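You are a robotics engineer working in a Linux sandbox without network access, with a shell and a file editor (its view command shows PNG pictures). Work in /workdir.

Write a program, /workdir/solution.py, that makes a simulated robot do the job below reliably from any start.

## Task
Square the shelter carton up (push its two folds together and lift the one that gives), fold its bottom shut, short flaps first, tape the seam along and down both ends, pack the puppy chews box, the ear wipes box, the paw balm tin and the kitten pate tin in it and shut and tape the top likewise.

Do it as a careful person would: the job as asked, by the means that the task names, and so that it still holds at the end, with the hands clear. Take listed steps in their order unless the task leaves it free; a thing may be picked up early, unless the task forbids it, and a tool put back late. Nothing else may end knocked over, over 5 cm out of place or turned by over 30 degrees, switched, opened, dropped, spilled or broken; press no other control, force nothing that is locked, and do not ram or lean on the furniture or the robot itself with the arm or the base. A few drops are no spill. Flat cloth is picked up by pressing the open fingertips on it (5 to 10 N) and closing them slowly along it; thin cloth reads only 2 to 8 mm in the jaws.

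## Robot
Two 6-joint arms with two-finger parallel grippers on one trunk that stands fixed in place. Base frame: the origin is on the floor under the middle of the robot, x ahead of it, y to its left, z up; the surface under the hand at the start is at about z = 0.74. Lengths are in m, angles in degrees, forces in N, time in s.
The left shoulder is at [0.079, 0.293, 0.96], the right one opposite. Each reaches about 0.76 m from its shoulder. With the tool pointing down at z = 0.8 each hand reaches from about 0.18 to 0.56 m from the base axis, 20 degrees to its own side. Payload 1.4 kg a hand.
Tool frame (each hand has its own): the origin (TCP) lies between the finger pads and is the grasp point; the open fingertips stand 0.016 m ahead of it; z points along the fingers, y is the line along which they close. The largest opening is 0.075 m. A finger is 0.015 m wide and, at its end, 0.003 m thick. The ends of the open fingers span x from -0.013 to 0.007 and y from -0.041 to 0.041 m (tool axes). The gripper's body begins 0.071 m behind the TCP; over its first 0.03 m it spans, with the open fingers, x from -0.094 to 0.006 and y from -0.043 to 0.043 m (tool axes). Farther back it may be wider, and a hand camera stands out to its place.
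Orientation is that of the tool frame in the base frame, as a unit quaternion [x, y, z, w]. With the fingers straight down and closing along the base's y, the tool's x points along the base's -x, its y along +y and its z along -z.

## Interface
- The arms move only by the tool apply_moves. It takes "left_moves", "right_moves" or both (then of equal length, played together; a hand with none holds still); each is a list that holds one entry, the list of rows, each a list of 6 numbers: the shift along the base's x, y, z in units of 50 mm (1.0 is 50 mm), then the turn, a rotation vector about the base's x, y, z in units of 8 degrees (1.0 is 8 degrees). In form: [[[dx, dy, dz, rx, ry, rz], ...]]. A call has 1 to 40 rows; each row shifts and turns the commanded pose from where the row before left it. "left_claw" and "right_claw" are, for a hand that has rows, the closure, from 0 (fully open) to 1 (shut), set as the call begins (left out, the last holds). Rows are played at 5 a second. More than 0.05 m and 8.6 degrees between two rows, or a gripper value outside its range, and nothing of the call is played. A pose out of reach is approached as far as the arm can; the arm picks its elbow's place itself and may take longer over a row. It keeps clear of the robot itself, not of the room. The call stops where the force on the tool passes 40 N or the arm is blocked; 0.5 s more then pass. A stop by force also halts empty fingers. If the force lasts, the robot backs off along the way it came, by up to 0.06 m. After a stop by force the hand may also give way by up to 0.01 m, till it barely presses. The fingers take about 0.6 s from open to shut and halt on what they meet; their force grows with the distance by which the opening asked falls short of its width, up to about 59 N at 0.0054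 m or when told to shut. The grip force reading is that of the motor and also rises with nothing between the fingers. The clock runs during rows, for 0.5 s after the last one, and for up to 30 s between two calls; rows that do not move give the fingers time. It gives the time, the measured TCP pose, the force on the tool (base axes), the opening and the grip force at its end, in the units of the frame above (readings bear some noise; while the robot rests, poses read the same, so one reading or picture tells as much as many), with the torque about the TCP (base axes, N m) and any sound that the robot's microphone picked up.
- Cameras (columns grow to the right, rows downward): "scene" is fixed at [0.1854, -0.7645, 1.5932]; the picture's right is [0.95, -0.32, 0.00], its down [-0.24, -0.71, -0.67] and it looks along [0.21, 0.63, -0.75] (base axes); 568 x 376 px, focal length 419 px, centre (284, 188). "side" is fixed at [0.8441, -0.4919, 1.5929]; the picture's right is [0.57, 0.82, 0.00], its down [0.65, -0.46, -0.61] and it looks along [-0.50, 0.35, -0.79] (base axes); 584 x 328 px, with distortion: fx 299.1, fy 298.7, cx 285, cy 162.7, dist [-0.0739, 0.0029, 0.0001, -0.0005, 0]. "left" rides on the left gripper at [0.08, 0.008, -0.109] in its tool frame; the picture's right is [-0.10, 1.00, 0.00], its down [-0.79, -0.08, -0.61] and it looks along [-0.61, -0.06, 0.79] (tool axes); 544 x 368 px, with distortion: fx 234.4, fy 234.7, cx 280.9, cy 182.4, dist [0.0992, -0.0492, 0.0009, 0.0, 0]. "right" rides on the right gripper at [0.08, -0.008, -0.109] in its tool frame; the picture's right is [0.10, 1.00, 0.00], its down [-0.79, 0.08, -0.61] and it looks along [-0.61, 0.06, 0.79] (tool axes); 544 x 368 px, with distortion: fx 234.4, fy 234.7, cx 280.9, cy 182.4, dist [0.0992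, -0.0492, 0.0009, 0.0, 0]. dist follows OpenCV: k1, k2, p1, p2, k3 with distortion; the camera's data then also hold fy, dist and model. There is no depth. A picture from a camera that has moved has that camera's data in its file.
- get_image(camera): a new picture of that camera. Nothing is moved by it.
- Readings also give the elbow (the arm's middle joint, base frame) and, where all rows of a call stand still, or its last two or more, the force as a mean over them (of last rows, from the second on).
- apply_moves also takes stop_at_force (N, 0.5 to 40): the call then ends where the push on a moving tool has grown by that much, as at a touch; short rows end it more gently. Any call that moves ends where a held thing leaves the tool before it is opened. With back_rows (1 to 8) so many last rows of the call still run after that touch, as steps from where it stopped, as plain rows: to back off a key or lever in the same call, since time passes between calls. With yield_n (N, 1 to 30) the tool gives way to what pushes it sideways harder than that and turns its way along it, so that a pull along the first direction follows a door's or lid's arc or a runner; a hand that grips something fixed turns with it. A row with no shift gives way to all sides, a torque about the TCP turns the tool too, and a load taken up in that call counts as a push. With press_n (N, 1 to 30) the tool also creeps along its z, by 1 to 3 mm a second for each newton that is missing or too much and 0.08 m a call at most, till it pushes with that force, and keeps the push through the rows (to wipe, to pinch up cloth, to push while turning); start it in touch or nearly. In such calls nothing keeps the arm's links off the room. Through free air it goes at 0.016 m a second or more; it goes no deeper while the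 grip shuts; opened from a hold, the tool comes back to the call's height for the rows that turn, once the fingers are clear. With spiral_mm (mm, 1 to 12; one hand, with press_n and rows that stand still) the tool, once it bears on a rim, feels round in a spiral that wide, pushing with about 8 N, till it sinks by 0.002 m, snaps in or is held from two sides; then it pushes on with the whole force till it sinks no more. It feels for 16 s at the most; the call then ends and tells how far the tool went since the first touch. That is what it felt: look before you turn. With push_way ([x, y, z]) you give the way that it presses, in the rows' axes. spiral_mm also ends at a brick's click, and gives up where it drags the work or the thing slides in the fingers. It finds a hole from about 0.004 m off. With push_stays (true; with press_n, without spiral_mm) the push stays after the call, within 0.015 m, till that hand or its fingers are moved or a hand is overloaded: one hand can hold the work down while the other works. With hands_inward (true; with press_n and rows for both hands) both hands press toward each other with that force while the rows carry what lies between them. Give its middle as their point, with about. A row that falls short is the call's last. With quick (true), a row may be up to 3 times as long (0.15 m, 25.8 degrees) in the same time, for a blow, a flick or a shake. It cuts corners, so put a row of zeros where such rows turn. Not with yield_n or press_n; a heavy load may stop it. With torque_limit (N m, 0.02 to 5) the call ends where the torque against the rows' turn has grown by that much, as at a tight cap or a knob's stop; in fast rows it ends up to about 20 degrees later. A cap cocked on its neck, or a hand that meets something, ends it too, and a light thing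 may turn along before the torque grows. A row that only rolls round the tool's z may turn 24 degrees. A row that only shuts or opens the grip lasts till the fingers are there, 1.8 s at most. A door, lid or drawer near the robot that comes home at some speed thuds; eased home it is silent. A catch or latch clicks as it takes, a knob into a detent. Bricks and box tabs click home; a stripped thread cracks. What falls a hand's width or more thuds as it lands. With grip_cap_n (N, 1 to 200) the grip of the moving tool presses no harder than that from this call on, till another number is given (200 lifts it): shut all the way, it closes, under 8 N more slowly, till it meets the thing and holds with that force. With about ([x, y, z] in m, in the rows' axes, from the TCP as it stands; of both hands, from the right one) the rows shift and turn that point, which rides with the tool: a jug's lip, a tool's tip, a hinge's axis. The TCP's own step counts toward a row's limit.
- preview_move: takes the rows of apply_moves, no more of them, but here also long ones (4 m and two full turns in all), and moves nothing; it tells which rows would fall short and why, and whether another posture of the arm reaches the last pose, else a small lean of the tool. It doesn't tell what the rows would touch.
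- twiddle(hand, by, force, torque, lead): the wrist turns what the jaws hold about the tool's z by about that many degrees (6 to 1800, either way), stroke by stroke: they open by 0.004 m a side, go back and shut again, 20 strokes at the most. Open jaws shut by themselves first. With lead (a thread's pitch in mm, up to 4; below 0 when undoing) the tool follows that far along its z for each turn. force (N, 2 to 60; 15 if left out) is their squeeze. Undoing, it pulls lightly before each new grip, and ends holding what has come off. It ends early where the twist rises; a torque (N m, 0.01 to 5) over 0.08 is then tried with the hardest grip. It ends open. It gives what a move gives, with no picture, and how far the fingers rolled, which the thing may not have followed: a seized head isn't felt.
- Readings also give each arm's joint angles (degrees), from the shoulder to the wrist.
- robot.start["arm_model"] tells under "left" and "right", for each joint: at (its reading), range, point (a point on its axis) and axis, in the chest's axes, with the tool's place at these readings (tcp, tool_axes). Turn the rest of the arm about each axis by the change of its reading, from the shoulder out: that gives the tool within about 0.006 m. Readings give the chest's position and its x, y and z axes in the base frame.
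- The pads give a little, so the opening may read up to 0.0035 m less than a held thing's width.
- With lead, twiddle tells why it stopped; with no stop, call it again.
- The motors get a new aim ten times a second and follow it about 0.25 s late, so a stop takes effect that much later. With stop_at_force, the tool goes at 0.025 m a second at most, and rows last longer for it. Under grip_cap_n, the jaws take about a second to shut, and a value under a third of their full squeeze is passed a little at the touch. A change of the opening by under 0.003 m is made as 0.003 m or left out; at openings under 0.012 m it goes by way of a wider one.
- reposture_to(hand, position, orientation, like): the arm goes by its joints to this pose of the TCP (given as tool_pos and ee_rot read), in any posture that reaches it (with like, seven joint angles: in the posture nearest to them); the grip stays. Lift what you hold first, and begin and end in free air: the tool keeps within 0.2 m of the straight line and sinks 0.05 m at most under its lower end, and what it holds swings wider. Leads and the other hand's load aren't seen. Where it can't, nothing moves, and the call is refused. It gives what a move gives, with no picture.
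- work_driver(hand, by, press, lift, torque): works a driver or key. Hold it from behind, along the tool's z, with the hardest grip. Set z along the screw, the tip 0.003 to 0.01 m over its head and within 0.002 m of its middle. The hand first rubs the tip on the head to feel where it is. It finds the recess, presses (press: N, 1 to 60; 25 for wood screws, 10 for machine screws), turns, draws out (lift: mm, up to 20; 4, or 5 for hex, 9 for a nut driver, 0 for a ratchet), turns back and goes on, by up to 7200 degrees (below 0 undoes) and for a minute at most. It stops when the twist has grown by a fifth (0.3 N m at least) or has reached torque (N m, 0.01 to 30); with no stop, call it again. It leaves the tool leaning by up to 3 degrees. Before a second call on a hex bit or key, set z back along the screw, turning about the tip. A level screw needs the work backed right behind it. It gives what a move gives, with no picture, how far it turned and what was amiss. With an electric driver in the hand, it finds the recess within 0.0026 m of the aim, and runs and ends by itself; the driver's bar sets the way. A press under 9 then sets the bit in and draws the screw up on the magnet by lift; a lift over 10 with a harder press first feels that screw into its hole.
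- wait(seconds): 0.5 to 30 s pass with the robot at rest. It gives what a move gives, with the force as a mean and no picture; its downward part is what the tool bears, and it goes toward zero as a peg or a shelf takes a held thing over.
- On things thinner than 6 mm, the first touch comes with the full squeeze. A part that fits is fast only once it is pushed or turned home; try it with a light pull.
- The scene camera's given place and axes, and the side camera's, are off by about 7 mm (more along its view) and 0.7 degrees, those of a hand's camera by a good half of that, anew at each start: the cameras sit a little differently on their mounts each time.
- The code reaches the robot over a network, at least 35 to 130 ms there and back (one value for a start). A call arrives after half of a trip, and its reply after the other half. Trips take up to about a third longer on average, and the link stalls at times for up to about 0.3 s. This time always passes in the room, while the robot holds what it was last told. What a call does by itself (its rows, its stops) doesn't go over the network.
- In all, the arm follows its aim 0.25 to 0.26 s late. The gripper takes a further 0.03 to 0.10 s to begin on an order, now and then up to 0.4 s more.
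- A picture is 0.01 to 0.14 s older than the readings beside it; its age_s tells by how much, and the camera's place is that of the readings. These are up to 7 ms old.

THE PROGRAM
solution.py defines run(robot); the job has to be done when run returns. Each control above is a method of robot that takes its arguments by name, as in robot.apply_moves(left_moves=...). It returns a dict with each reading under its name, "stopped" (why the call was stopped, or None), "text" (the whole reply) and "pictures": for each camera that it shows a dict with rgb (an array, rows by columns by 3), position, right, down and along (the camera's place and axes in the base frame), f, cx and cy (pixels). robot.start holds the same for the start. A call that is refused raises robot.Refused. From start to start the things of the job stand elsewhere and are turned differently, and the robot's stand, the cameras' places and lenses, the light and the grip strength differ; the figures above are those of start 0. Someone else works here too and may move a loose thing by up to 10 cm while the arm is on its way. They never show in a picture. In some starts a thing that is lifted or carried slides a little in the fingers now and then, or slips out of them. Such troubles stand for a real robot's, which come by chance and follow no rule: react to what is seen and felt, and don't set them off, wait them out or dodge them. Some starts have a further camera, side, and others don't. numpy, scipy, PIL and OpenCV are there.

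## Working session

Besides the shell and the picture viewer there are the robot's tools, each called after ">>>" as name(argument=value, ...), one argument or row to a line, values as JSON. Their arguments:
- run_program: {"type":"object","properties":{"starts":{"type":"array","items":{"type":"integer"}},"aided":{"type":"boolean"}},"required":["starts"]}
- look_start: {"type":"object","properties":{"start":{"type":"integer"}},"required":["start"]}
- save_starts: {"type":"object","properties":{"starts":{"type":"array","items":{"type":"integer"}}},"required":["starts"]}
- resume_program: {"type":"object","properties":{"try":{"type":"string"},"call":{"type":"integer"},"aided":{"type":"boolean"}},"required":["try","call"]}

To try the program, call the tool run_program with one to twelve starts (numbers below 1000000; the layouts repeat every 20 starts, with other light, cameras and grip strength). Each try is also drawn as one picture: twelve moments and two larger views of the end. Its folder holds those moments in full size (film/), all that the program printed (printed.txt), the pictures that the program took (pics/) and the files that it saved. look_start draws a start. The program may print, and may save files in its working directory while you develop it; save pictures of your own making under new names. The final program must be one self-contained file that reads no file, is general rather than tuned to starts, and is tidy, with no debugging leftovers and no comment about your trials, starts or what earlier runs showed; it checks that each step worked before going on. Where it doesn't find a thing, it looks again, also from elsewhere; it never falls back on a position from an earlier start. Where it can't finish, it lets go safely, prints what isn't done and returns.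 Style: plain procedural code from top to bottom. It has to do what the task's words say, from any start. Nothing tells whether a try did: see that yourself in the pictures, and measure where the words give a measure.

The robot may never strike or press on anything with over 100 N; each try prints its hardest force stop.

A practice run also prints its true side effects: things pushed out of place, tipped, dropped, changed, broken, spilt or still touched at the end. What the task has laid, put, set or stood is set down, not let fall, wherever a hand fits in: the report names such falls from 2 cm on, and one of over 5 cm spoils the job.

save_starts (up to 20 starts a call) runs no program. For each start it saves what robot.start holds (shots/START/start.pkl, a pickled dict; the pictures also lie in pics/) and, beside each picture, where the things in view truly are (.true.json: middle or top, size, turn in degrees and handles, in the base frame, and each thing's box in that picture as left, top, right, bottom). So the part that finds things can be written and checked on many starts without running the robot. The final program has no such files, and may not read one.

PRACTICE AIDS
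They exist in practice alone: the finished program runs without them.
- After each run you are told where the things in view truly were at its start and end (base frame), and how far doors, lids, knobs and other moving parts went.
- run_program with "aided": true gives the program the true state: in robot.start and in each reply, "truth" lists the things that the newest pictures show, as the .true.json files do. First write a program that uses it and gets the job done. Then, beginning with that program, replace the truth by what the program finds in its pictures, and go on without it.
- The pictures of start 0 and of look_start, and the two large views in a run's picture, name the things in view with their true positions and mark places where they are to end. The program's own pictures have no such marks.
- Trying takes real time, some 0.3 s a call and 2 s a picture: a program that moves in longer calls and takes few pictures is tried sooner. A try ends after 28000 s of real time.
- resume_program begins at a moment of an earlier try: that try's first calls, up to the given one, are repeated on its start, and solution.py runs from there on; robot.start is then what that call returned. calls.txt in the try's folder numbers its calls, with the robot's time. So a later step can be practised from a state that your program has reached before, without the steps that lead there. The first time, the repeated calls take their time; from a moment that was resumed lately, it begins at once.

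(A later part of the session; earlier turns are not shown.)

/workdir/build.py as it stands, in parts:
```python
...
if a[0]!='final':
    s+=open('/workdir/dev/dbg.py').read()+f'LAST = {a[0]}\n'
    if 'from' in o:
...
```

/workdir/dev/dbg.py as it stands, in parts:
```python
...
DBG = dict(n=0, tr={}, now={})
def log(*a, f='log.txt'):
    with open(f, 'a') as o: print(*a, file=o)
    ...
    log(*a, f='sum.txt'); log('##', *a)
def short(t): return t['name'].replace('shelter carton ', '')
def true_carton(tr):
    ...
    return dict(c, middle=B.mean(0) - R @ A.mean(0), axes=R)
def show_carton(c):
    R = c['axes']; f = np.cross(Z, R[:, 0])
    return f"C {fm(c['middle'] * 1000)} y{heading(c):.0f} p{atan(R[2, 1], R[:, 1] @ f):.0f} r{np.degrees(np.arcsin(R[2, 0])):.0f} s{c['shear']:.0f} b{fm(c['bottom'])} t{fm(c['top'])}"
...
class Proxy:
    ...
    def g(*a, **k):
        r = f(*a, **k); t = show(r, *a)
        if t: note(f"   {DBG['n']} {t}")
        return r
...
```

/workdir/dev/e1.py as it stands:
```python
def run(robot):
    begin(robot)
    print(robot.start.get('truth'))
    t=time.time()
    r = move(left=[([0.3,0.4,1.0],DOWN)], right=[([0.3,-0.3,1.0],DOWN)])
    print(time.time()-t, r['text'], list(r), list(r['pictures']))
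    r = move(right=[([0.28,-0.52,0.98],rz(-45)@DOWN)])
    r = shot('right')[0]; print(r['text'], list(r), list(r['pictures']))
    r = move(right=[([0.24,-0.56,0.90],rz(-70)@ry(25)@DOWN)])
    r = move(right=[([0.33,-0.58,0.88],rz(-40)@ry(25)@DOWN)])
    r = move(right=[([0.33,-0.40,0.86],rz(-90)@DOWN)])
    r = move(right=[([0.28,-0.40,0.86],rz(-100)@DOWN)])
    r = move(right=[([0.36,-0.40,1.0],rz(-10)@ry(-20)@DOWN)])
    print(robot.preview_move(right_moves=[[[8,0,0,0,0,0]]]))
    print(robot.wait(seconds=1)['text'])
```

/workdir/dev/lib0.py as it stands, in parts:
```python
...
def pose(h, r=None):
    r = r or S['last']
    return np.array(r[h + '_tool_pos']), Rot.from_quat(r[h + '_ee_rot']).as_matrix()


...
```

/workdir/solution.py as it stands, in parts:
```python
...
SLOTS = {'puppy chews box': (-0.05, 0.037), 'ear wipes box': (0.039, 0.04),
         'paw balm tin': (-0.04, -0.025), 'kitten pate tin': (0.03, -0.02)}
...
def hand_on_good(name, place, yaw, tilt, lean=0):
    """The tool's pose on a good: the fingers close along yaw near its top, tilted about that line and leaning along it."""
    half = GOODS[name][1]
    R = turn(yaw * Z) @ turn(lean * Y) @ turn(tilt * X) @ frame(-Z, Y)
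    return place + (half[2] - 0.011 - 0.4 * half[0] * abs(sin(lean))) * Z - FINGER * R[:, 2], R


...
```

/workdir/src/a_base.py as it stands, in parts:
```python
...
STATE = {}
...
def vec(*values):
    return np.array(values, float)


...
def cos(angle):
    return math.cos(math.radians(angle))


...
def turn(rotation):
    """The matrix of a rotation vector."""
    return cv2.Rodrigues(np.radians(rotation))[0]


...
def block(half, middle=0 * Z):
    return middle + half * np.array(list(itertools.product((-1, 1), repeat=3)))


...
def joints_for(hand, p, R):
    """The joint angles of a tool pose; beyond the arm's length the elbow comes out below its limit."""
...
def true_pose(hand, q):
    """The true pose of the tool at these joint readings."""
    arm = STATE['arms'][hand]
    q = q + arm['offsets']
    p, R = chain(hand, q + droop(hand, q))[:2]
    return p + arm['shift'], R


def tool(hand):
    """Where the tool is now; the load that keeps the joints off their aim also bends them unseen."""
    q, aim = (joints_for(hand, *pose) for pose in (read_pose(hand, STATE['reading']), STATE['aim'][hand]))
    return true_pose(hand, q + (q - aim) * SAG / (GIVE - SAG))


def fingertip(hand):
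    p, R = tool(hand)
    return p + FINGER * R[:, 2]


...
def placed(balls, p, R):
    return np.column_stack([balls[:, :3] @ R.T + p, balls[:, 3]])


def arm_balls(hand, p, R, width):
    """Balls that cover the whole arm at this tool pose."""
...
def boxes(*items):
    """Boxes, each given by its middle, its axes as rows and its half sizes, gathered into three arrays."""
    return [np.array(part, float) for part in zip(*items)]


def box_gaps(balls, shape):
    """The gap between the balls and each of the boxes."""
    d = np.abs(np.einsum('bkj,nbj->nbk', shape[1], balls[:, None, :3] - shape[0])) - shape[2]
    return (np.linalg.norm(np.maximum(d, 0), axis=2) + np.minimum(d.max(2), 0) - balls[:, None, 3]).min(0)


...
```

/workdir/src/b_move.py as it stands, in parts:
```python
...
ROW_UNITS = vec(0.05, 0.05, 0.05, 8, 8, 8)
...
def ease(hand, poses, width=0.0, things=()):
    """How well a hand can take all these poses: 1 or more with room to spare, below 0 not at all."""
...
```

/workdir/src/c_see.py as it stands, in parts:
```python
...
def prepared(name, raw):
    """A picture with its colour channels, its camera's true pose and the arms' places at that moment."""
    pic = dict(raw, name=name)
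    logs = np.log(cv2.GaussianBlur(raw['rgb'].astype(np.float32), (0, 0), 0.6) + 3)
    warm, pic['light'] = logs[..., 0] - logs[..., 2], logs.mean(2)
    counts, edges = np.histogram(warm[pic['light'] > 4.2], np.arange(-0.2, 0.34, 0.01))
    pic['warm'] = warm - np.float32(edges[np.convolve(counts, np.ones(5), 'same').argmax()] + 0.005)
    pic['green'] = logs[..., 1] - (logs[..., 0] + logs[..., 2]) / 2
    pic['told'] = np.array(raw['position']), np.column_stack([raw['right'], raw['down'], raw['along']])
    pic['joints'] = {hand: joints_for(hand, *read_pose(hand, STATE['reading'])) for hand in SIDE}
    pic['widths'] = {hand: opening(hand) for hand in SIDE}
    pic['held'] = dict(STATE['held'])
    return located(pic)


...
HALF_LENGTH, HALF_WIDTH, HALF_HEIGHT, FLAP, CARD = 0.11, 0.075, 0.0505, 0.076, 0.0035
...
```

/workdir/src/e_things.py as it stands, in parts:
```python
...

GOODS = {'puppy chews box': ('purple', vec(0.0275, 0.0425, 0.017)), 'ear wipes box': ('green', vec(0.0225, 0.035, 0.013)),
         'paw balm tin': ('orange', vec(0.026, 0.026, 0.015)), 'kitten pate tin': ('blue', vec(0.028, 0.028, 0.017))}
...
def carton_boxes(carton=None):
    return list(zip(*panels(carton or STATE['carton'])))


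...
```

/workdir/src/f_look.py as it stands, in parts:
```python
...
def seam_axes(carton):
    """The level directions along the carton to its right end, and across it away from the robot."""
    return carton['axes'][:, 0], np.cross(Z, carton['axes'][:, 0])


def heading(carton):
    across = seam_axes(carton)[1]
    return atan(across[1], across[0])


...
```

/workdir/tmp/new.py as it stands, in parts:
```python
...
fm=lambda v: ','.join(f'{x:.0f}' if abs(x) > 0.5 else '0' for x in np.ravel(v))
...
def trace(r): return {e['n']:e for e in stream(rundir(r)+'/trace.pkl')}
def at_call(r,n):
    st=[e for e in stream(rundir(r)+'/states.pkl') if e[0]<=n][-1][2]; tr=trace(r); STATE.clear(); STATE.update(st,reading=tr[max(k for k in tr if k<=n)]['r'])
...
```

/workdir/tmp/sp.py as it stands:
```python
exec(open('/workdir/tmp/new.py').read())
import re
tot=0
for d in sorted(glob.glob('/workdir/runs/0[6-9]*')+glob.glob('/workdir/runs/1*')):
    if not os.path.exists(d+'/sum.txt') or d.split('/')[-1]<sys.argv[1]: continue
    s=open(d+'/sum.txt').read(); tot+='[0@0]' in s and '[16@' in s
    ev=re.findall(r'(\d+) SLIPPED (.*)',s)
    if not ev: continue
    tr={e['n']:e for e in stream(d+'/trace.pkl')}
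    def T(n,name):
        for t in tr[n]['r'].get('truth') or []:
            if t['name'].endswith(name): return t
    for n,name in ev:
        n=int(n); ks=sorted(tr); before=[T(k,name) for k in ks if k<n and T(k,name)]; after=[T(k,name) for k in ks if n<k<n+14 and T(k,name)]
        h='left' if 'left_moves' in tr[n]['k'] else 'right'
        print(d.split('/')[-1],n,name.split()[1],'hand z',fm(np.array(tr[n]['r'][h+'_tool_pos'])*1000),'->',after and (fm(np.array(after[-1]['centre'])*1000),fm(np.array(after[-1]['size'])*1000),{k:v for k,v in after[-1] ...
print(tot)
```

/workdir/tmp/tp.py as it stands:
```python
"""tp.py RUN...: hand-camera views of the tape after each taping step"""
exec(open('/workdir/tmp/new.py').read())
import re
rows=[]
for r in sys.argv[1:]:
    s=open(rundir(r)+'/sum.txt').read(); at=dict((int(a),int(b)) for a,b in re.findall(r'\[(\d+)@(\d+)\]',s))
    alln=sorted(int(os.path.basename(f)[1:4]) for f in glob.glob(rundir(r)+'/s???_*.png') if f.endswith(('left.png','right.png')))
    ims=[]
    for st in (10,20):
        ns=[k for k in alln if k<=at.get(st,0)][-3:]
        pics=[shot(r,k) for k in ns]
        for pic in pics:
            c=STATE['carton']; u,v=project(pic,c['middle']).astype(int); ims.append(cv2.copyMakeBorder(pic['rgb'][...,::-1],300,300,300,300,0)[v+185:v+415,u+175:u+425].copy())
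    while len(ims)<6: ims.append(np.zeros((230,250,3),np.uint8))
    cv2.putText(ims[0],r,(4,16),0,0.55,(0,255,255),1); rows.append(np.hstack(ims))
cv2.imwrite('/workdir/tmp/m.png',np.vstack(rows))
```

```bash
cd /workdir && cat > tmp/pk2.py <<'E'
exec(open('/workdir/tmp/new.py').read())
names=['fw','fb','ft','bw','bb','bt','lw','lb','lt','rw','rb','rt']
CORNERS=np.column_stack([block(vec(0.048,0.041,0.013),vec(-0.044,0,-0.086)),np.full(8,0.002)])
def way2(name,right,away):
    carton, half = STATE['carton'], GOODS[name][1]
    along, across = seam_axes(carton)
    place = carton['middle'] + right * along + (CARD + half[2] + 0.009 - HALF_HEIGHT) * Z
    walls, ways = boxes(*carton_boxes()), []
    skews = (0, -8, 8, -16, 16) if name.endswith('tin') else (0, -6, 6)
    for side, skew, tilt, lean in itertools.product((0, 180), skews, range(-30, 31, 6), range(-20, 21, 5)):
        way = [hand_on_good(name, place + share * away * across + height * Z, heading(carton) + side + skew, tilt, share * lean - (1 - share) * 8 * cos(side))
               for height, share in ((0.18, 0), (0.1, 0.5), (0.04, 1), (0, 1))]
        score = ease('right', way[::3], 0.06)
        if score > 0:
            balls = np.vstack([b for pose in way[1:] for b in (arm_balls('right', *pose, 2 * half[0] + 0.004),placed(CORNERS,*pose))])
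            score = min(score, 0.5 + box_gaps(balls, walls).min() / 0.02)
        ways.append((score, side,skew,tilt,lean))
    return max(ways)
for r,n in (('079_57',330),('079_46',357),('079_47',353)):
    at_call(r,n); print(r)
    for name in GOODS:
        print('  ',name.split()[1],' | '.join((lambda w:f'{SLOTS[name][0]+d:.3f}: {w[0]:.2f} {fm(w[1:])}')(way2(name,SLOTS[name][0]+d,SLOTS[name][1])) for d in (0,-0.006,0.006)))
E
time python3 tmp/pk2.py
```

```text
079_57
   chews -0.050: 0.70 0,-6,24,-20 | -0.056: 0.62 180,0,-30,20 | -0.044: 0.73 0,-6,24,-20
   wipes 0.039: 0.61 0,6,-18,-20 | 0.033: 0.64 0,0,-12,-20 | 0.045: 0.63 0,0,-18,-20
   balm -0.040: 0.44 180,0,-18,-10 | -0.046: 0.47 180,-8,-24,-10 | -0.034: 0.54 180,-8,-18,-10
   pate 0.030: 0.45 0,0,-12,5 | 0.024: 0.45 0,0,-6,5 | 0.036: 0.45 0,0,-12,5
079_46
   chews -0.050: 0.62 180,-6,-30,20 | -0.056: 0.64 180,0,-30,20 | -0.044: 0.55 180,0,-24,20
   wipes 0.039: 0.49 180,-6,-12,20 | 0.033: 0.46 180,0,-12,15 | 0.045: 0.48 180,-6,-18,20
   balm -0.040: 0.54 180,0,-18,-10 | -0.046: 0.67 180,0,-24,-10 | -0.034: 0.56 180,0,-18,-10
   pate 0.030: 0.46 0,8,-12,5 | 0.024: 0.46 180,-16,6,0 | 0.036: 0.40 180,-16,-12,-5
079_47
   chews -0.050: 0.74 0,-6,24,-20 | -0.056: 0.65 180,0,-30,20 | -0.044: 0.74 0,-6,24,-20
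   wipes 0.039: 0.70 0,0,-18,-20 | 0.033: 0.66 0,-6,-12,-20 | 0.045: 0.71 0,6,-24,-20
   balm -0.040: 0.51 180,-8,-18,-10 | -0.046: 0.47 180,-8,-24,-10 | -0.034: 0.49 180,-8,-18,-10
   pate 0.030: 0.46 0,0,-12,5 | 0.024: 0.46 0,0,-6,5 | 0.036: 0.46 0,0,-12,5
real	1m3.281s
user	1m3.389s
sys	0m0.059s
```

```bash
cd /workdir && cat > tmp/pk3.py <<'E'
exec(open('/workdir/tmp/new.py').read())
s=open('/workdir/dev/dbg.py').read(); DBG=dict(tr={}); exec(s[s.index('def short'):s.index('def show_carton')])
names=['fw','fb','ft','bw','bb','bt','lw','lb','lt','rw','rb','rt']
CORNERS=np.column_stack([block(vec(0.048,0.041,0.013),vec(-0.044,0,-0.086)),np.full(8,0.002)])
for r,n0 in (('079_57',330),('079_48',342),('079_29',318),('079_30',309),('079_32',321),('079_27',324)):
    tr=trace(r)
    for n in (n0,n0+1,n0+2):
        at_call(r,n); T={short(t):t for t in tr[n]['r']['truth']}; c=true_carton(T); pose=tool('right')
        b=np.vstack([arm_balls('right',*pose,0.045),placed(CORNERS,*pose)]); g=np.array([box_gaps(e[None],boxes(*carton_boxes(c))) for e in b]); o=[]
        for j in np.argsort(g.min(0))[:3]:
            k=g[:,j].argmin(); o.append(f'{g[k,j]*1000:.0f}{names[j]}@{fm(1000*pose[1].T@(b[k,:3]-pose[0]))}')
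        w=T.get('ear wipes box'); A=np.array([*seam_axes(c),Z])
        print(r,n,'carton err',fm(1000*(STATE['carton']['middle']-c['middle'])),'tip',fm(1000*A@(fingertip('right')-c['middle'])),'good',w and fm(1000*A@(w['centre']-c['middle'])),' '.join(o))
E
time python3 tmp/pk3.py
```

```text
079_57 330 carton err -1,0,4 tip 40,0,159 good 36,-1,160 57bt@1,-25,4 65ft@1,24,4 70rt@-14,-25,4
079_57 331 carton err 1,10,4 tip 37,39,18 good 30,40,19 5lt@85,0,-118 10rt@-92,-41,-73 13fw@1,24,4
079_57 332 carton err 1,10,4 tip 39,43,-17 good 33,43,-10 7lt@85,0,-118 8rt@-92,-41,-73 8fw@1,25,4
079_48 342 carton err -5,-7,0 tip 47,-3,156 good 45,-4,154 52bt@1,-24,4 63rt@-14,-25,4 66ft@1,24,4
079_48 343 carton err -2,8,0 tip 35,37,15 good 33,38,14 5lt@85,0,-118 10rt@-92,-41,-73 14fw@1,25,4
079_48 344 carton err -2,8,0 tip 35,37,-25 good 32,38,-25 5lt@85,0,-118 10rt@-92,-41,-73 12rw@-80,-45,-64
079_29 318 carton err -4,-4,1 tip 48,-4,156 good 45,-5,160 51bt@1,-25,4 62rt@-14,-25,4 66ft@1,24,4
079_29 319 carton err -2,7,1 tip 37,36,13 good 33,37,17 6lt@85,0,-118 9rt@-92,-41,-73 15fw@1,25,4
079_29 320 carton err -2,7,1 tip 38,38,-28 good 33,40,-22 7rt@-92,-41,-73 8lt@85,0,-118 9rw@-80,-44,-64
079_30 309 carton err -4,-2,0 tip 44,-5,156 good 44,-5,156 52bt@1,-25,4 66rt@-14,-25,4 67ft@1,25,4
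079_30 310 carton err -2,8,0 tip 36,34,17 good 35,37,17 6lt@85,0,-118 9rt@-92,-41,-73 16ft@-5,44,-63
079_30 311 carton err -2,8,0 tip 34,34,-23 good 34,38,-23 4lt@85,0,-118 10rt@-92,-41,-73 13rw@-80,-45,-64
079_32 321 carton err 0,-3,1 tip 44,0,158 good 42,0,157 57bt@1,-24,4 64ft@1,24,4 66rt@-14,-25,4
079_32 322 carton err 0,-2,1 tip 42,38,17 good 39,39,18 2rt@-92,-41,-73 13fw@1,25,4 13lt@85,0,-118
079_32 323 carton err 0,0,1 tip 41,39,-23 good 37,39,-22 2rt@-92,-41,-73 7rw@-80,-44,-64 12lt@85,0,-118
079_27 324 carton err -2,-6,0 tip 46,2,156 good 40,1,156 57bt@1,-24,4 60ft@1,24,4 66rt@-14,-25,4
079_27 325 carton err -2,-6,0 tip 46,43,13 good 39,45,14 3rt@-80,44,-64 6ft@-5,45,-63 7fw@0,29,-9
079_27 326 carton err -3,-6,0 tip 48,45,-18 good 40,46,-11 3rt@-92,41,-73 5ft@-5,44,-63 6fw@-3,36,-36
real	0m2.026s
user	0m2.158s
sys	0m0.052s
```

```bash
cd /workdir && cat > tmp/pk4.py <<'E'
exec(open('/workdir/tmp/new.py').read())
s=open('/workdir/dev/dbg.py').read(); DBG=dict(tr={}); exec(s[s.index('def short'):s.index('def show_carton')])
names=['fw','fb','ft','bw','bb','bt','lw','lb','lt','rw','rb','rt']
CORNERS=np.column_stack([block(vec(0.048,0.041,0.013),vec(-0.044,0,-0.086)),np.full(8,0.002)])
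for r,n in (('079_57',330),('079_48',342),('079_29',318),('079_30',309),('079_32',321),('079_27',324)):
    tr=trace(r); at_call(r,n); T={short(t):t for t in tr[n]['r']['truth']}; c=true_carton(T); p,R=STATE['aim']['right']; o=[]
    for row in np.array(tr[n+1]['k']['right_moves'][0])*ROW_UNITS:
        p,R=p+row[:3],turn(row[3:])@R; pose=true_pose('right',joints_for('right',p,R))
        b=np.vstack([arm_balls('right',*pose,0.045),placed(CORNERS,*pose)]); g=np.array([box_gaps(e[None],boxes(*carton_boxes(c))) for e in b])[:,11]; k=g.argmin()
        o.append(f'{g[k]*1000:.0f}@{fm(1000*pose[1].T@(b[k,:3]-pose[0]))}')
    print(r,' '.join(o[1:]))
E
time python3 tmp/pk4.py
```

```text
079_57 53@-25,-28,-7 44@-36,-31,-19 35@-47,-34,-30 25@-58,-38,-41 16@-69,-41,-53 6@-80,-44,-64 3@-80,-44,-64 2@-92,-41,-73
079_48 45@-25,-28,-7 36@-36,-31,-19 27@-47,-34,-30 18@-58,-38,-41 8@-69,-41,-53 -1@-80,-44,-64 -3@-80,-44,-64 -4@-79,-28,-86
079_29 48@-25,-28,-7 39@-36,-31,-19 30@-47,-35,-30 20@-58,-38,-41 11@-69,-41,-53 1@-80,-44,-64 -1@-92,-41,-73 -2@-92,-41,-73
079_30 49@-25,-28,-7 40@-36,-31,-19 31@-47,-35,-30 21@-58,-38,-41 12@-69,-41,-53 2@-80,-44,-64 -0@-92,-41,-73 -1@-92,-41,-73
079_32 49@-25,-28,-7 40@-36,-31,-19 30@-47,-34,-30 21@-58,-38,-41 12@-69,-41,-53 2@-80,-44,-64 -1@-92,-41,-73 -2@-92,-41,-73
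079_27 50@-25,-28,-7 41@-36,-31,-19 33@-47,-34,-30 24@-58,-38,-41 16@-69,-41,-53 7@-80,-44,-64 5@-92,-41,-73 3@-80,45,-64
real	0m1.674s
user	0m1.826s
sys	0m0.052s
```

```bash
cd /workdir && python3 build.py final && wc solution.py
```

```text
  2114  13431 102187 solution.py
```

>>> run_program(
  starts=[96,98,111,119],
)

```text
start 96: the program ran to its end; ended at 1054 s after 498 calls; force stops 0; side effects: none; picture: runs/080_start96/film.png
truly, at the start (base frame, m): shelter carton middle [0.421, -0.128, 0.742], turned -71.0 degrees; puppy chews box middle [0.363, 0.118, 0.757], turned -179.0 degrees; shelter carton inside top [0.379, -0.142, 0.818], turned -71.0 degrees; ear wipes box middle [0.416, 0.223, 0.753], turned -166.0 degrees; paw balm tin middle [0.503, 0.268, 0.755], turned -110.0 degrees; kitten pate tin middle [0.55, 0.102, 0.757], turned 112.0 degrees; shelter carton left bottom flap middle [0.329, -0.123, 0.748], turned to 0.0 degrees (shut 90.0, open 0.0); shelter carton front bottom flap middle [0.337, -0.157, 0.742], turned to 0.0 degrees (shut 90.0, open 0.0); shelter carton left wall middle [0.409, -0.095, 0.748], turned to 2.0 degrees (shut 90.0, open 0.0); treat tube middle [0.337, 0.371, 0.781], turned -82.0 degrees; shelter carton left top flap middle [0.49, -0.066, 0.748], turned to 0.0 degrees (shut 90.0, open 0.0); treat tube middle [0.447, 0.376, 0.781], turned -79.0 degrees; shelter carton back bottom flap middle [0.387, -0.299, 0.751], turned to 0.0 degrees (shut 90.0, open 0.0); shelter carton front top flap middle [0.505, -0.098, 0.742], turned to 0.0 degrees (shut 90.0, open 0.0); shelter carton back wall middle [0.471, -0.269, 0.751], turned to 178.0 degrees (shut 90.0, open 0.0); treat tube middle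 [0.558, 0.366, 0.781], turned -93.0 degrees
truly, at the end (base frame, m): shelter carton middle [0.476, -0.136, 0.792], turned -53.0 degrees; puppy chews box middle [0.421, -0.121, 0.764], turned 34.0 degrees; shelter carton inside top [0.414, -0.182, 0.748], turned -53.0 degrees; ear wipes box middle [0.471, -0.183, 0.76], turned -141.0 degrees; paw balm tin middle [0.376, -0.177, 0.761], turned 78.0 degrees; kitten pate tin middle [0.42, -0.22, 0.764], turned -111.0 degrees; red tape gun middle [0.523, -0.472, 0.769], turned 10.0 degrees; shelter carton left top flap middle [0.371, -0.123, 0.839], turned to 90.0 degrees (shut 90.0, open 0.0); shelter carton left wall middle [0.347, -0.093, 0.792], turned to 89.3 degrees (shut 90.0, open 0.0); shelter carton back top flap middle [0.384, -0.206, 0.843], turned to 90.3 degrees (shut 90.0, open 0.0); shelter carton front top flap middle [0.445, -0.159, 0.843], turned to 90.3 degrees (shut 90.0, open 0.0); shelter carton right wall middle [0.482, -0.272, 0.792], turned to 89.3 degrees (shut 90.0, open 0.0); shelter carton left bottom flap middle [0.371, -0.123, 0.745], turned to 89.7 degrees (shut 90.0, open 0.0); shelter carton back wall middle [0.354, -0.229, 0.792], turned to 90.7 degrees (shut 90.0, open 0.0); shelter carton right top flap middle [0.458, -0.242, 0.839], turned to 90.2 degrees (shut 90.0, open 0.0); shelter carton back bottom flap middle [0.384, -0.206, 0.742], turned to 90.0 degrees (shut 90.0, open 0.0)
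truly, parts that move: shelter carton left bottom flap turns from 90 (shut) to 0 (open) degrees: 0 at the start, 0 to 155.5 on the way, 89.7 at the end; shelter carton front bottom flap turns from 90 (shut) to 0 (open) degrees: 0 at the start, -1.2 to 90.3 on the way, 90.1 at the end; shelter carton left wall turns from 90 (shut) to 0 (open) degrees: 2 at the start, 2 to 135 on the way, 89.3 at the end; shelter carton left top flap turns from 90 (shut) to 0 (open) degrees: 0 at the start, 0 to 138.6 on the way, 90 at the end; shelter carton back bottom flap turns from 90 (shut) to 0 (open) degrees: 0 at the start, -1.5 to 90.3 on the way, 90 at the end; shelter carton front top flap turns from 90 (shut) to 0 (open) degrees: 0 at the start, -3.4 to 90.4 on the way, 90.3 at the end; shelter carton back wall turns from 90 (shut) to 0 (open) degrees: 178 at the start, 45 to 178 on the way, 90.7 at the end; shelter carton back top flap turns from 90 (shut) to 0 (open) degrees: 0 at the start, -0.4 to 90.4 on the way, 90.3 at the end

start 98: the program ran to its end; ended at 1025 s after 485 calls; force stops 0; side effects: none; picture: runs/080_start98/film.png
truly, at the start (base frame, m): puppy chews box middle [0.49, 0.182, 0.757], turned 55.0 degrees; shelter carton inside top [0.436, -0.147, 0.818], turned -126.0 degrees; ear wipes box middle [0.34, 0.042, 0.753], turned 151.0 degrees; paw balm tin middle [0.506, 0.022, 0.755], turned 160.0 degrees; kitten pate tin middle [0.339, 0.143, 0.757], turned -67.0 degrees; keeper cap middle [0.378, 0.457, 0.749], turned -97.0 degrees; shelter carton back bottom flap middle [0.311, -0.241, 0.751], turned to 0.0 degrees (shut 90.0, open 0.0); shelter carton front bottom flap middle [0.4, -0.12, 0.742], turned to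 0.0 degrees (shut 90.0, open 0.0); shelter carton back wall middle [0.383, -0.294, 0.751], turned to 178.0 degrees (shut 90.0, open 0.0); shelter carton left bottom flap middle [0.424, -0.095, 0.748], turned to 0.0 degrees (shut 90.0, open 0.0); treat tube middle [0.355, 0.317, 0.781], turned -87.0 degrees; shelter carton left wall middle [0.493, -0.145, 0.748], turned to 2.0 degrees (shut 90.0, open 0.0); spinner base middle [0.516, 0.562, 0.756], turned -90.0 degrees; treat tube middle [0.465, 0.312, 0.781], turned -84.0 degrees; shelter carton back top flap middle [0.454, -0.347, 0.751], turned to 0.0 degrees (shut 90.0, open 0.0); shelter carton front top flap middle [0.543, -0.226, 0.742], turned to 0.0 degrees (shut 90.0, open 0.0)
truly, at the end (base frame, m): shelter carton middle [0.472, -0.138, 0.792], turned -52.0 degrees; puppy chews box middle [0.413, -0.121, 0.764], turned 32.0 degrees; shelter carton inside top [0.411, -0.185, 0.748], turned -52.0 degrees; ear wipes box middle [0.469, -0.192, 0.76], turned 36.0 degrees; paw balm tin middle [0.367, -0.177, 0.762], turned -102.0 degrees; kitten pate tin middle [0.408, -0.216, 0.763], turned 128.0 degrees; red tape gun middle [0.464, -0.554, 0.769], turned 1.0 degrees; shelter carton left top flap middle [0.367, -0.127, 0.839], turned to 90.1 degrees (shut 90.0, open 0.0); shelter carton left wall middle [0.343, -0.097, 0.792], turned to 89.1 degrees (shut 90.0, open 0.0); shelter carton back top flap middle [0.381, -0.21, 0.843], turned to 90.3 degrees (shut 90.0, open 0.0); shelter carton front top flap middle [0.441, -0.161, 0.843], turned to 90.3 degrees (shut 90.0, open 0.0); shelter carton left bottom flap middle [0.367, -0.127, 0.745], turned to 89.7 degrees (shut 90.0, open 0.0); shelter carton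 back wall middle [0.351, -0.233, 0.792], turned to 90.9 degrees (shut 90.0, open 0.0); shelter carton right top flap middle [0.456, -0.244, 0.839], turned to 90.3 degrees (shut 90.0, open 0.0); shelter carton back bottom flap middle [0.381, -0.21, 0.742], turned to 90.0 degrees (shut 90.0, open 0.0); shelter carton front bottom flap middle [0.441, -0.161, 0.742], turned to 90.0 degrees (shut 90.0, open 0.0)
truly, parts that move: shelter carton back bottom flap turns from 90 (shut) to 0 (open) degrees: 0 at the start, 0 to 90.4 on the way, 90 at the end; shelter carton front bottom flap turns from 90 (shut) to 0 (open) degrees: 0 at the start, 0 to 90.3 on the way, 90 at the end; shelter carton back wall turns from 90 (shut) to 0 (open) degrees: 178 at the start, 45 to 178 on the way, 90.9 at the end; shelter carton left bottom flap turns from 90 (shut) to 0 (open) degrees: 0 at the start, 0 to 154.4 on the way, 89.7 at the end; shelter carton left wall turns from 90 (shut) to 0 (open) degrees: 2 at the start, 2 to 135 on the way, 89.1 at the end; shelter carton back top flap turns from 90 (shut) to 0 (open) degrees: 0 at the start, 0 to 90.4 on the way, 90.3 at the end; shelter carton front top flap turns from 90 (shut) to 0 (open) degrees: 0 at the start, -4.3 to 90.4 on the way, 90.3 at the end; shelter carton left top flap turns from 90 (shut) to 0 (open) degrees: 0 at the start, -1.3 to 138.7 on the way, 90.1 at the end

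start 111: the program ran to its end; ended at 1071 s after 503 calls; force stops 0; side effects: none; picture: runs/080_start111/film.png
truly, at the start (base frame, m): puppy chews box middle [0.387, 0.04, 0.757], turned -53.0 degrees; shelter carton inside top [0.379, -0.142, 0.818], turned -91.0 degrees; ear wipes box middle [0.555, 0.145, 0.753], turned 108.0 degrees; paw balm tin middle [0.421, 0.171, 0.755], turned 9.0 degrees; kitten pate tin middle [0.517, 0.038, 0.757], turned -133.0 degrees; keeper cap middle [0.403, 0.5, 0.749], turned -99.0 degrees; treat tube middle [0.376, 0.361, 0.781], turned -89.0 degrees; shelter carton back bottom flap middle [0.331, -0.291, 0.751], turned to 0.0 degrees (shut 90.0, open 0.0); shelter carton front bottom flap middle [0.334, -0.141, 0.742], turned to 0.0 degrees (shut 90.0, open 0.0); shelter carton left bottom flap middle [0.339, -0.106, 0.748], turned to 0.0 degrees (shut 90.0, open 0.0); shelter carton back wall middle [0.42, -0.293, 0.751], turned to 178.0 degrees (shut 90.0, open 0.0); shelter carton right bottom flap middle [0.334, -0.326, 0.744], turned to -0.0 degrees (shut 90.0, open 0.0); treat tube middle [0.485, 0.353, 0.781], turned -86.0 degrees; shelter carton left wall middle [0.424, -0.108, 0.748], turned to 2.0 degrees (shut 90.0, open 0.0); shelter carton right wall middle [0.419, -0.328, 0.744], turned to 2.0 degrees (shut 90.0, open 0.0); spinner base middle [0.543, 0.601, 0.756], turned -92.0 degrees
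truly, at the end (base frame, m): shelter carton middle [0.472, -0.14, 0.792], turned -52.0 degrees; puppy chews box middle [0.412, -0.118, 0.764], turned -148.0 degrees; shelter carton inside top [0.411, -0.187, 0.748], turned -52.0 degrees; ear wipes box middle [0.466, -0.186, 0.76], turned 43.0 degrees; paw balm tin middle [0.363, -0.172, 0.762], turned 87.0 degrees; kitten pate tin middle [0.413, -0.218, 0.763], turned -157.0 degrees; red tape gun middle [0.449, -0.49, 0.769], turned 12.0 degrees; shelter carton left top flap middle [0.367, -0.129, 0.839], turned to 90.0 degrees (shut 90.0, open 0.0); shelter carton left wall middle [0.343, -0.099, 0.792], turned to 89.4 degrees (shut 90.0, open 0.0); shelter carton back top flap middle [0.382, -0.211, 0.843], turned to 90.3 degrees (shut 90.0, open 0.0); shelter carton front top flap middle [0.442, -0.163, 0.843], turned to 90.3 degrees (shut 90.0, open 0.0); shelter carton left bottom flap middle [0.367, -0.129, 0.745], turned to 89.7 degrees (shut 90.0, open 0.0); shelter carton back wall middle [0.351, -0.235, 0.792], turned to 90.6 degrees (shut 90.0, open 0.0); shelter carton right wall middle [0.48, -0.276, 0.792], turned to 89.4 degrees (shut 90.0, open 0.0); shelter carton right top flap middle [0.457, -0.246, 0.839], turned to 90.0 degrees (shut 90.0, open 0.0); shelter carton back bottom flap middle [0.382, -0.211, 0.742], turned to 90.0 degrees (shut 90.0, open 0.0)
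truly, parts that move: shelter carton back bottom flap turns from 90 (shut) to 0 (open) degrees: 0 at the start, 0 to 90.3 on the way, 90 at the end; shelter carton front bottom flap turns from 90 (shut) to 0 (open) degrees: 0 at the start, 0 to 90.3 on the way, 90 at the end; shelter carton left bottom flap turns from 90 (shut) to 0 (open) degrees: 0 at the start, 0 to 154.4 on the way, 89.7 at the end; shelter carton back wall turns from 90 (shut) to 0 (open) degrees: 178 at the start, 45 to 178 on the way, 90.6 at the end; shelter carton right bottom flap turns from 90 (shut) to 0 (open) degrees: -0 at the start, -0 to 155.7 on the way, 89.8 at the end; shelter carton left wall turns from 90 (shut) to 0 (open) degrees: 2 at the start, 2 to 135 on the way, 89.4 at the end; shelter carton right wall turns from 90 (shut) to 0 (open) degrees: 2 at the start, 2 to 135 on the way, 89.4 at the end; shelter carton left top flap turns from 90 (shut) to 0 (open) degrees: 0 at the start, -2.1 to 138.6 on the way, 90 at the end

start 119: the program ran to its end; ended at 1021 s after 472 calls; force stops 0; side effects: none; picture: runs/080_start119/film.png
truly, at the start (base frame, m): shelter carton middle [0.331, -0.218, 0.742], turned -82.0 degrees; puppy chews box middle [0.287, 0.02, 0.757], turned -150.0 degrees; shelter carton inside top [0.287, -0.224, 0.818], turned -82.0 degrees; ear wipes box middle [0.409, 0.184, 0.753], turned 84.0 degrees; paw balm tin middle [0.391, 0.096, 0.755], turned -149.0 degrees; kitten pate tin middle [0.466, -0.004, 0.757], turned 49.0 degrees; spinner base middle [0.41, 0.538, 0.756], turned -89.0 degrees; keeper cap middle [0.276, 0.43, 0.749], turned -96.0 degrees; treat tube middle [0.366, 0.287, 0.781], turned -83.0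 degrees; treat tube middle [0.256, 0.29, 0.781], turned -86.0 degrees; treat tube middle [0.477, 0.27, 0.781], turned -97.0 degrees; shelter carton left wall middle [0.326, -0.183, 0.748], turned to 2.0 degrees (shut 90.0, open 0.0); shelter carton left bottom flap middle [0.242, -0.195, 0.748], turned to 0.0 degrees (shut 90.0, open 0.0); shelter carton front bottom flap middle [0.243, -0.23, 0.742], turned to 0.0 degrees (shut 90.0, open 0.0); shelter carton back wall middle [0.352, -0.367, 0.751], turned to 178.0 degrees (shut 90.0, open 0.0); shelter carton back bottom flap middle [0.264, -0.379, 0.751], turned to 0.0 degrees (shut 90.0, open 0.0)
truly, at the end (base frame, m): shelter carton middle [0.454, -0.141, 0.792], turned -53.0 degrees; puppy chews box middle [0.395, -0.116, 0.764], turned -146.0 degrees; shelter carton inside top [0.393, -0.187, 0.748], turned -53.0 degrees; ear wipes box middle [0.447, -0.187, 0.76], turned -139.0 degrees; paw balm tin middle [0.351, -0.179, 0.762], turned -60.0 degrees; kitten pate tin middle [0.395, -0.217, 0.763], turned -156.0 degrees; red tape gun middle [0.375, -0.533, 0.769], turned -3.0 degrees; shelter carton left top flap middle [0.349, -0.129, 0.839], turned to 90.0 degrees (shut 90.0, open 0.0); shelter carton left wall middle [0.326, -0.099, 0.792], turned to 89.4 degrees (shut 90.0, open 0.0); shelter carton back top flap middle [0.362, -0.212, 0.843], turned to 90.3 degrees (shut 90.0, open 0.0); shelter carton front top flap middle [0.423, -0.164, 0.843], turned to 90.3 degrees (shut 90.0, open 0.0); shelter carton left bottom flap middle [0.349, -0.129, 0.745], turned to 89.7 degrees (shut 90.0, open 0.0); shelter carton back wall middle [0.332, -0.235, 0.792], turned to 90.6 degrees (shut 90.0, open 0.0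); shelter carton right top flap middle [0.437, -0.247, 0.839], turned to 90.1 degrees (shut 90.0, open 0.0); shelter carton back bottom flap middle [0.362, -0.212, 0.742], turned to 90.0 degrees (shut 90.0, open 0.0); shelter carton front bottom flap middle [0.423, -0.164, 0.742], turned to 90.0 degrees (shut 90.0, open 0.0)
truly, parts that move: shelter carton left wall turns from 90 (shut) to 0 (open) degrees: 2 at the start, 2 to 135 on the way, 89.4 at the end; shelter carton left bottom flap turns from 90 (shut) to 0 (open) degrees: 0 at the start, 0 to 155.9 on the way, 89.7 at the end; shelter carton front bottom flap turns from 90 (shut) to 0 (open) degrees: 0 at the start, -0.4 to 90.4 on the way, 90 at the end; shelter carton back wall turns from 90 (shut) to 0 (open) degrees: 178 at the start, 45 to 178 on the way, 90.6 at the end; shelter carton back bottom flap turns from 90 (shut) to 0 (open) degrees: 0 at the start, -0.7 to 90.3 on the way, 90 at the end; shelter carton right bottom flap turns from 90 (shut) to 0 (open) degrees: -0 at the start, -0 to 154.4 on the way, 89.8 at the end; shelter carton left top flap turns from 90 (shut) to 0 (open) degrees: 0 at the start, -3.1 to 138.6 on the way, 90 at the end; shelter carton front top flap turns from 90 (shut) to 0 (open) degrees: 0 at the start, 0 to 90.3 on the way, 90.3 at the end
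```

View /workdir/runs/080_start98/film.png

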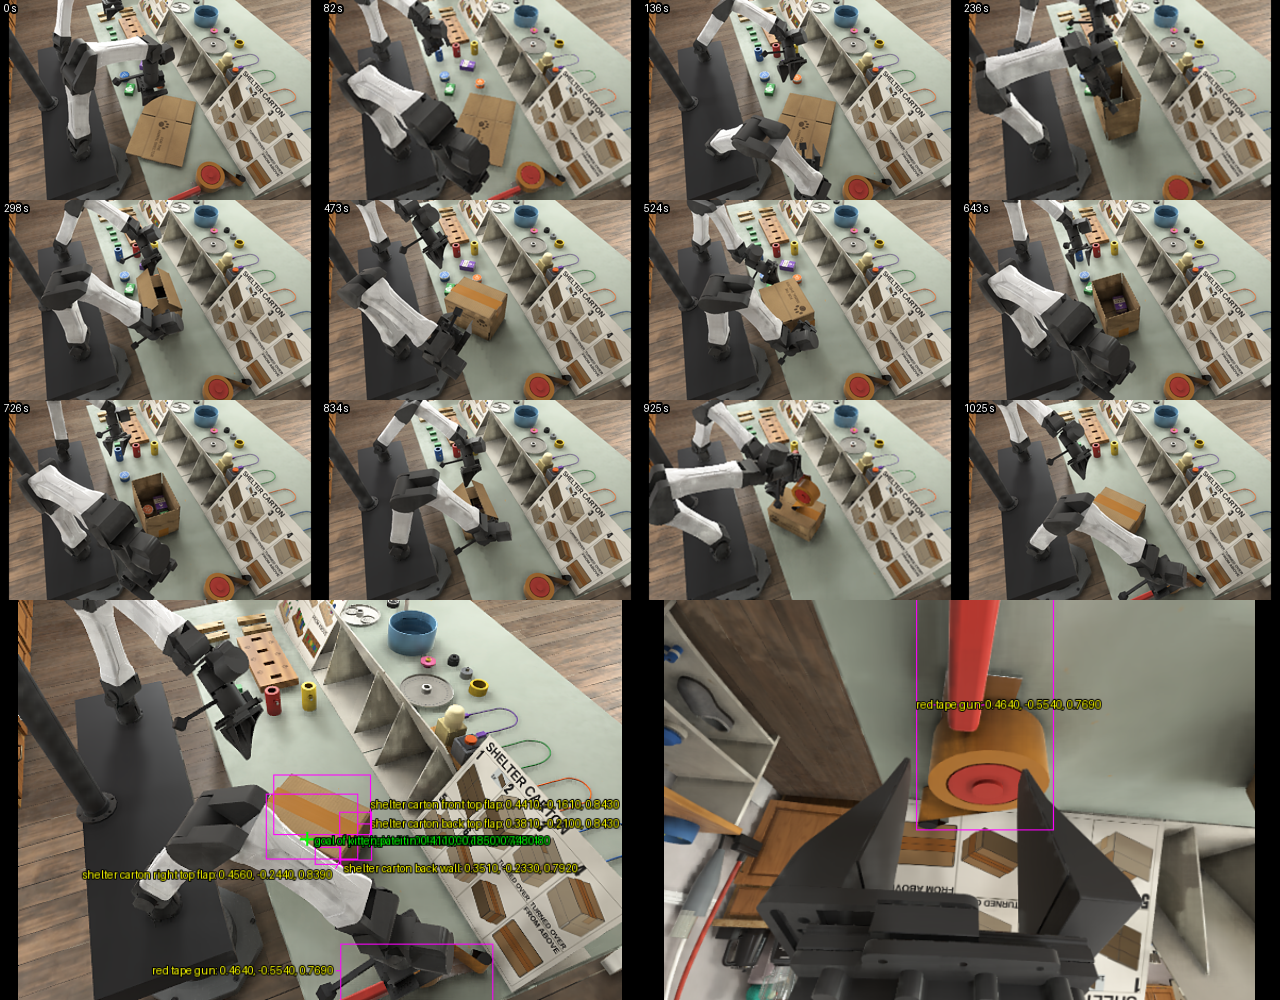

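```bash
cd /workdir && cat runs/080_*/printed.txt; ls runs/080_start98/pics | grep png | tr '\n' ' '; cat src/h_gun.py
```

```text
000_left.png 000_right.png 000_scene.png 000_side.png 005_left.png 008_left.png 010_left.png 012_left.png 015_left.png 017_left.png 020_left.png 022_left.png 028_right.png 030_right.png 032_right.png 035_right.png 037_right.png 039_right.png 042_right.png 044_right.png 047_scene.png 048_side.png 051_left.png 054_left.png 056_left.png 059_right.png 073_left.png 084_left.png 087_right.png 088_scene.png 094_scene.png 100_right.png 102_left.png 103_scene.png 106_scene.png 126_left.png 128_right.png 129_scene.png 132_scene.png 149_left.png 152_right.png 153_scene.png 156_scene.png 162_right.png 164_left.png 165_scene.png 168_scene.png 175_right.png 177_left.png 178_scene.png 181_scene.png 196_left.png 198_right.png 199_scene.png 201_right.png 209_scene.png 211_left.png 213_left.png 259_right.png 261_left.png 262_scene.png 264_right.png 268_scene.png 284_right.png 287_left.png 288_scene.png 291_scene.png 307_right.png 309_left.png 310_scene.png 313_left.png 315_left.png 323_scene.png 326_right.png 337_right.png 338_scene.png 340_right.png 349_right.png 351_left.png 352_scene.png 356_left.png 358_left.png 359_scene.png 363_right.png 376_left.png 377_scene.png 381_right.png 394_left.png 395_scene.png 399_right.png 413_scene.png 420_right.png 422_left.png 423_scene.png 426_scene.png 432_left.png 434_right.png 435_scene.png 438_scene.png 452_left.png 454_right.png 455_scene.png 457_right.png 464_scene.png 466_left.png 468_left.png 511_right.png 513_left.png 514_scene.png 516_right.png 518_right.png 

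# ---------------------------------------------------------------- handling the tape gun

def hand_on_gun(p, R, facing):
    """The tool's pose on the gun's handle; facing 1 puts the camera toward the roller, as taping needs it."""
    return p + R @ HANDLE, R @ frame(vec(tan(25), 0, -1), facing * X)


def carrying_gun(p, R, force=0 * Z):
    """The pose to aim at so that the held gun has this pose and its roller presses with this force."""
    place, axes = STATE['gun grasp']
    return loaded('right', p + R @ place, R @ axes, [(force, p + R @ ROLLER), (3.6 * Z, p + R @ [0.016, -0.004, 0])])


def gun_in_hand():
    (p, R), (place, axes) = tool('right'), STATE['gun grasp']
    return p - R @ axes.T @ place, R @ axes.T


def take_gun(facing):
    for _ in range(4):
        look_at(GUN)
        p, R = STATE['things'][GUN]
        STATE.setdefault('gun home', (p, R))
        pose = hand_on_gun(p, R, facing)
        travel('right', raised(pose, 0.08), claw=0.15)
        if move({'right': [pose]}) and np.linalg.norm(tool('right')[0] - pose[0]) < 0.01:
            grip('right', 1, pause=4, grip_cap_n=200)
        if holds('right', HANDLE_WIDTH) and opening('right') < HANDLE_WIDTH + 0.005:
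            STATE['gun grasp'] = hand_on_gun(0 * Z, np.eye(3), facing)
            take_up('right', GUN, HANDLE_WIDTH, placed(GUN_BALLS, p, R))
            move({'right': [carrying_gun(p + 0.014 * Z, R)]}, step=0.015)
            return p, R
        grip('right', 0)
        move({'right': [raised(pose, 0.08)]})
    raise Failed('the tape gun could not be taken')


def lift_gun(height):
    move({'right': [carrying_gun(*raised(gun_in_hand(), up)) for up in (0.01, height)]}, step=0.02)


def lay_gun(p, R):
    """Carries the gun, low over the table, to this pose and lets go of it there."""
    place, axes = STATE['gun grasp']
    pose = p + R @ place, R @ axes
    move({'right': [carrying_gun(p + 0.014 * Z, R)]}, step=0.02)
    move({'right': [pose]}, step=0.01)
    release(0.04)
    STATE['things'][GUN] = p, R
    move({'right': [raised(pose, 0.08)]})


def table_beside(point):
    """How far to the right of a point the table is seen to go on without a break."""
    table, seen = top_view(STATE['last look'], 0.0, 'table')
    depth, aside = ((GRID - point[:2]) @ way[:2] for way in (STATE['inward'], np.cross(STATE['inward'], Z)))
    votes = (table - 0.15) * seen * (np.abs(depth + 0.05) < 0.1) * on_work_strip(GRID, 0.01)
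    return next(far for far in np.arange(0.09, 2, CELL) if votes[np.abs(aside - far) < CELL].sum() <= 0) - 2 * CELL


def park_gun():
    """Lays the gun a little aside, and turned so that the hand can take it the way round that taping needs."""
    take_gun(-1)
    p, R = STATE['gun home']
    hub = p + R @ ROLL
    hub = hub - np.clip(min(hub[1] + 0.6, table_beside(hub) - 0.06), 0, 0.12) * np.cross(Z, STATE['inward'])
    poses = [(hub - nearer * STATE['inward'] - turn(yaw * Z) @ R @ ROLL, turn(yaw * Z) @ R)
             for nearer in (0, 0.03, -0.03, 0.06) for yaw in range(0, 100, 5)]

    def score(pose):
        grasps = [raised(hand_on_gun(*pose, facing), height) for facing in (1, -1) for height in (0, 0.08)]
        clear = box_gaps(placed(GUN_BALLS, *pose), boxes(STATE['room'][1], *things_about(), *carton_boxes())).min()
        return min(ease('right', grasps, 0.06) / 1.5, clear / 0.005)

    STATE['gun park'] = choose(poses, score, 'take the gun')
    lay_gun(*STATE['gun park'])


def put_gun_back():
    take_gun(-1)
    lay_gun(*STATE['gun home'])
```

```bash
cd /workdir && cat > tmp/tq.py <<'E'
"""tq.py RUN [starts]: views of the tape after each taping pass, from pics/ (works for final builds)"""
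import sys,glob,os,cv2,numpy as np,json
rows=[]
ds=[f'/workdir/runs/{sys.argv[1]}_start{s}' for s in sys.argv[2:]] or sorted(glob.glob(f'/workdir/runs/{sys.argv[1]}_*'))
for d in ds:
    fs=sorted(glob.glob(d+'/pics/*.png'),key=lambda f:int(os.path.basename(f).split('_')[0])); ns=[int(os.path.basename(f).split('_')[0]) for f in fs]; ims=[]
    cuts=[i+1 for i in range(1,len(fs)-1) if ns[i+1]-ns[i]>32 and fs[i].endswith('left.png')]
    for i in cuts:
        for f in [f for f in fs[i:] if f.endswith(('left.png','right.png'))][:3]:
            j=json.load(open(f[:-3]+'json')); im=cv2.imread(f); g=im.astype(float)+3; w=np.log(g[...,2]/g[...,0])
            best=None
            for x in np.arange(.33,.52,.03):
                q=np.array([x,-.19,.82 if i!=cuts[0] else .87])-j['position']; u,v=int(j['cx']+j['f']*(q@j['right'])/(q@j['along'])),int(j['cy']+j['f']*(q@j['down'])/(q@j['along']))
                s=-abs(u-j['cx'])-abs(v-110)
                if best is None or s>best[0]: best=s,u,v
            _,u,v=best; u=np.clip(u,125,400); v=np.clip(v,105,260); ims.append(im[v-105:v+105,u-125:u+125].copy())
    if len(ims)>6: print(d,'passes',len(ims)//3); ims=[cv2.resize(np.hstack(ims),(1500,210))]
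    else: ims+=[np.zeros((210,250,3),np.uint8)]*(6-len(ims))
    r=np.hstack(ims); cv2.putText(r,d.split('start')[1],(4,16),0,0.55,(0,255,255),1); rows.append(r)
im=np.vstack(rows); s=min(0.8,1100/len(im)); cv2.imwrite('/workdir/tmp/m.png',cv2.resize(im,None,fx=s,fy=s,interpolation=cv2.INTER_AREA))
E
python3 tmp/tq.py 080
```

```text
(no output)
```

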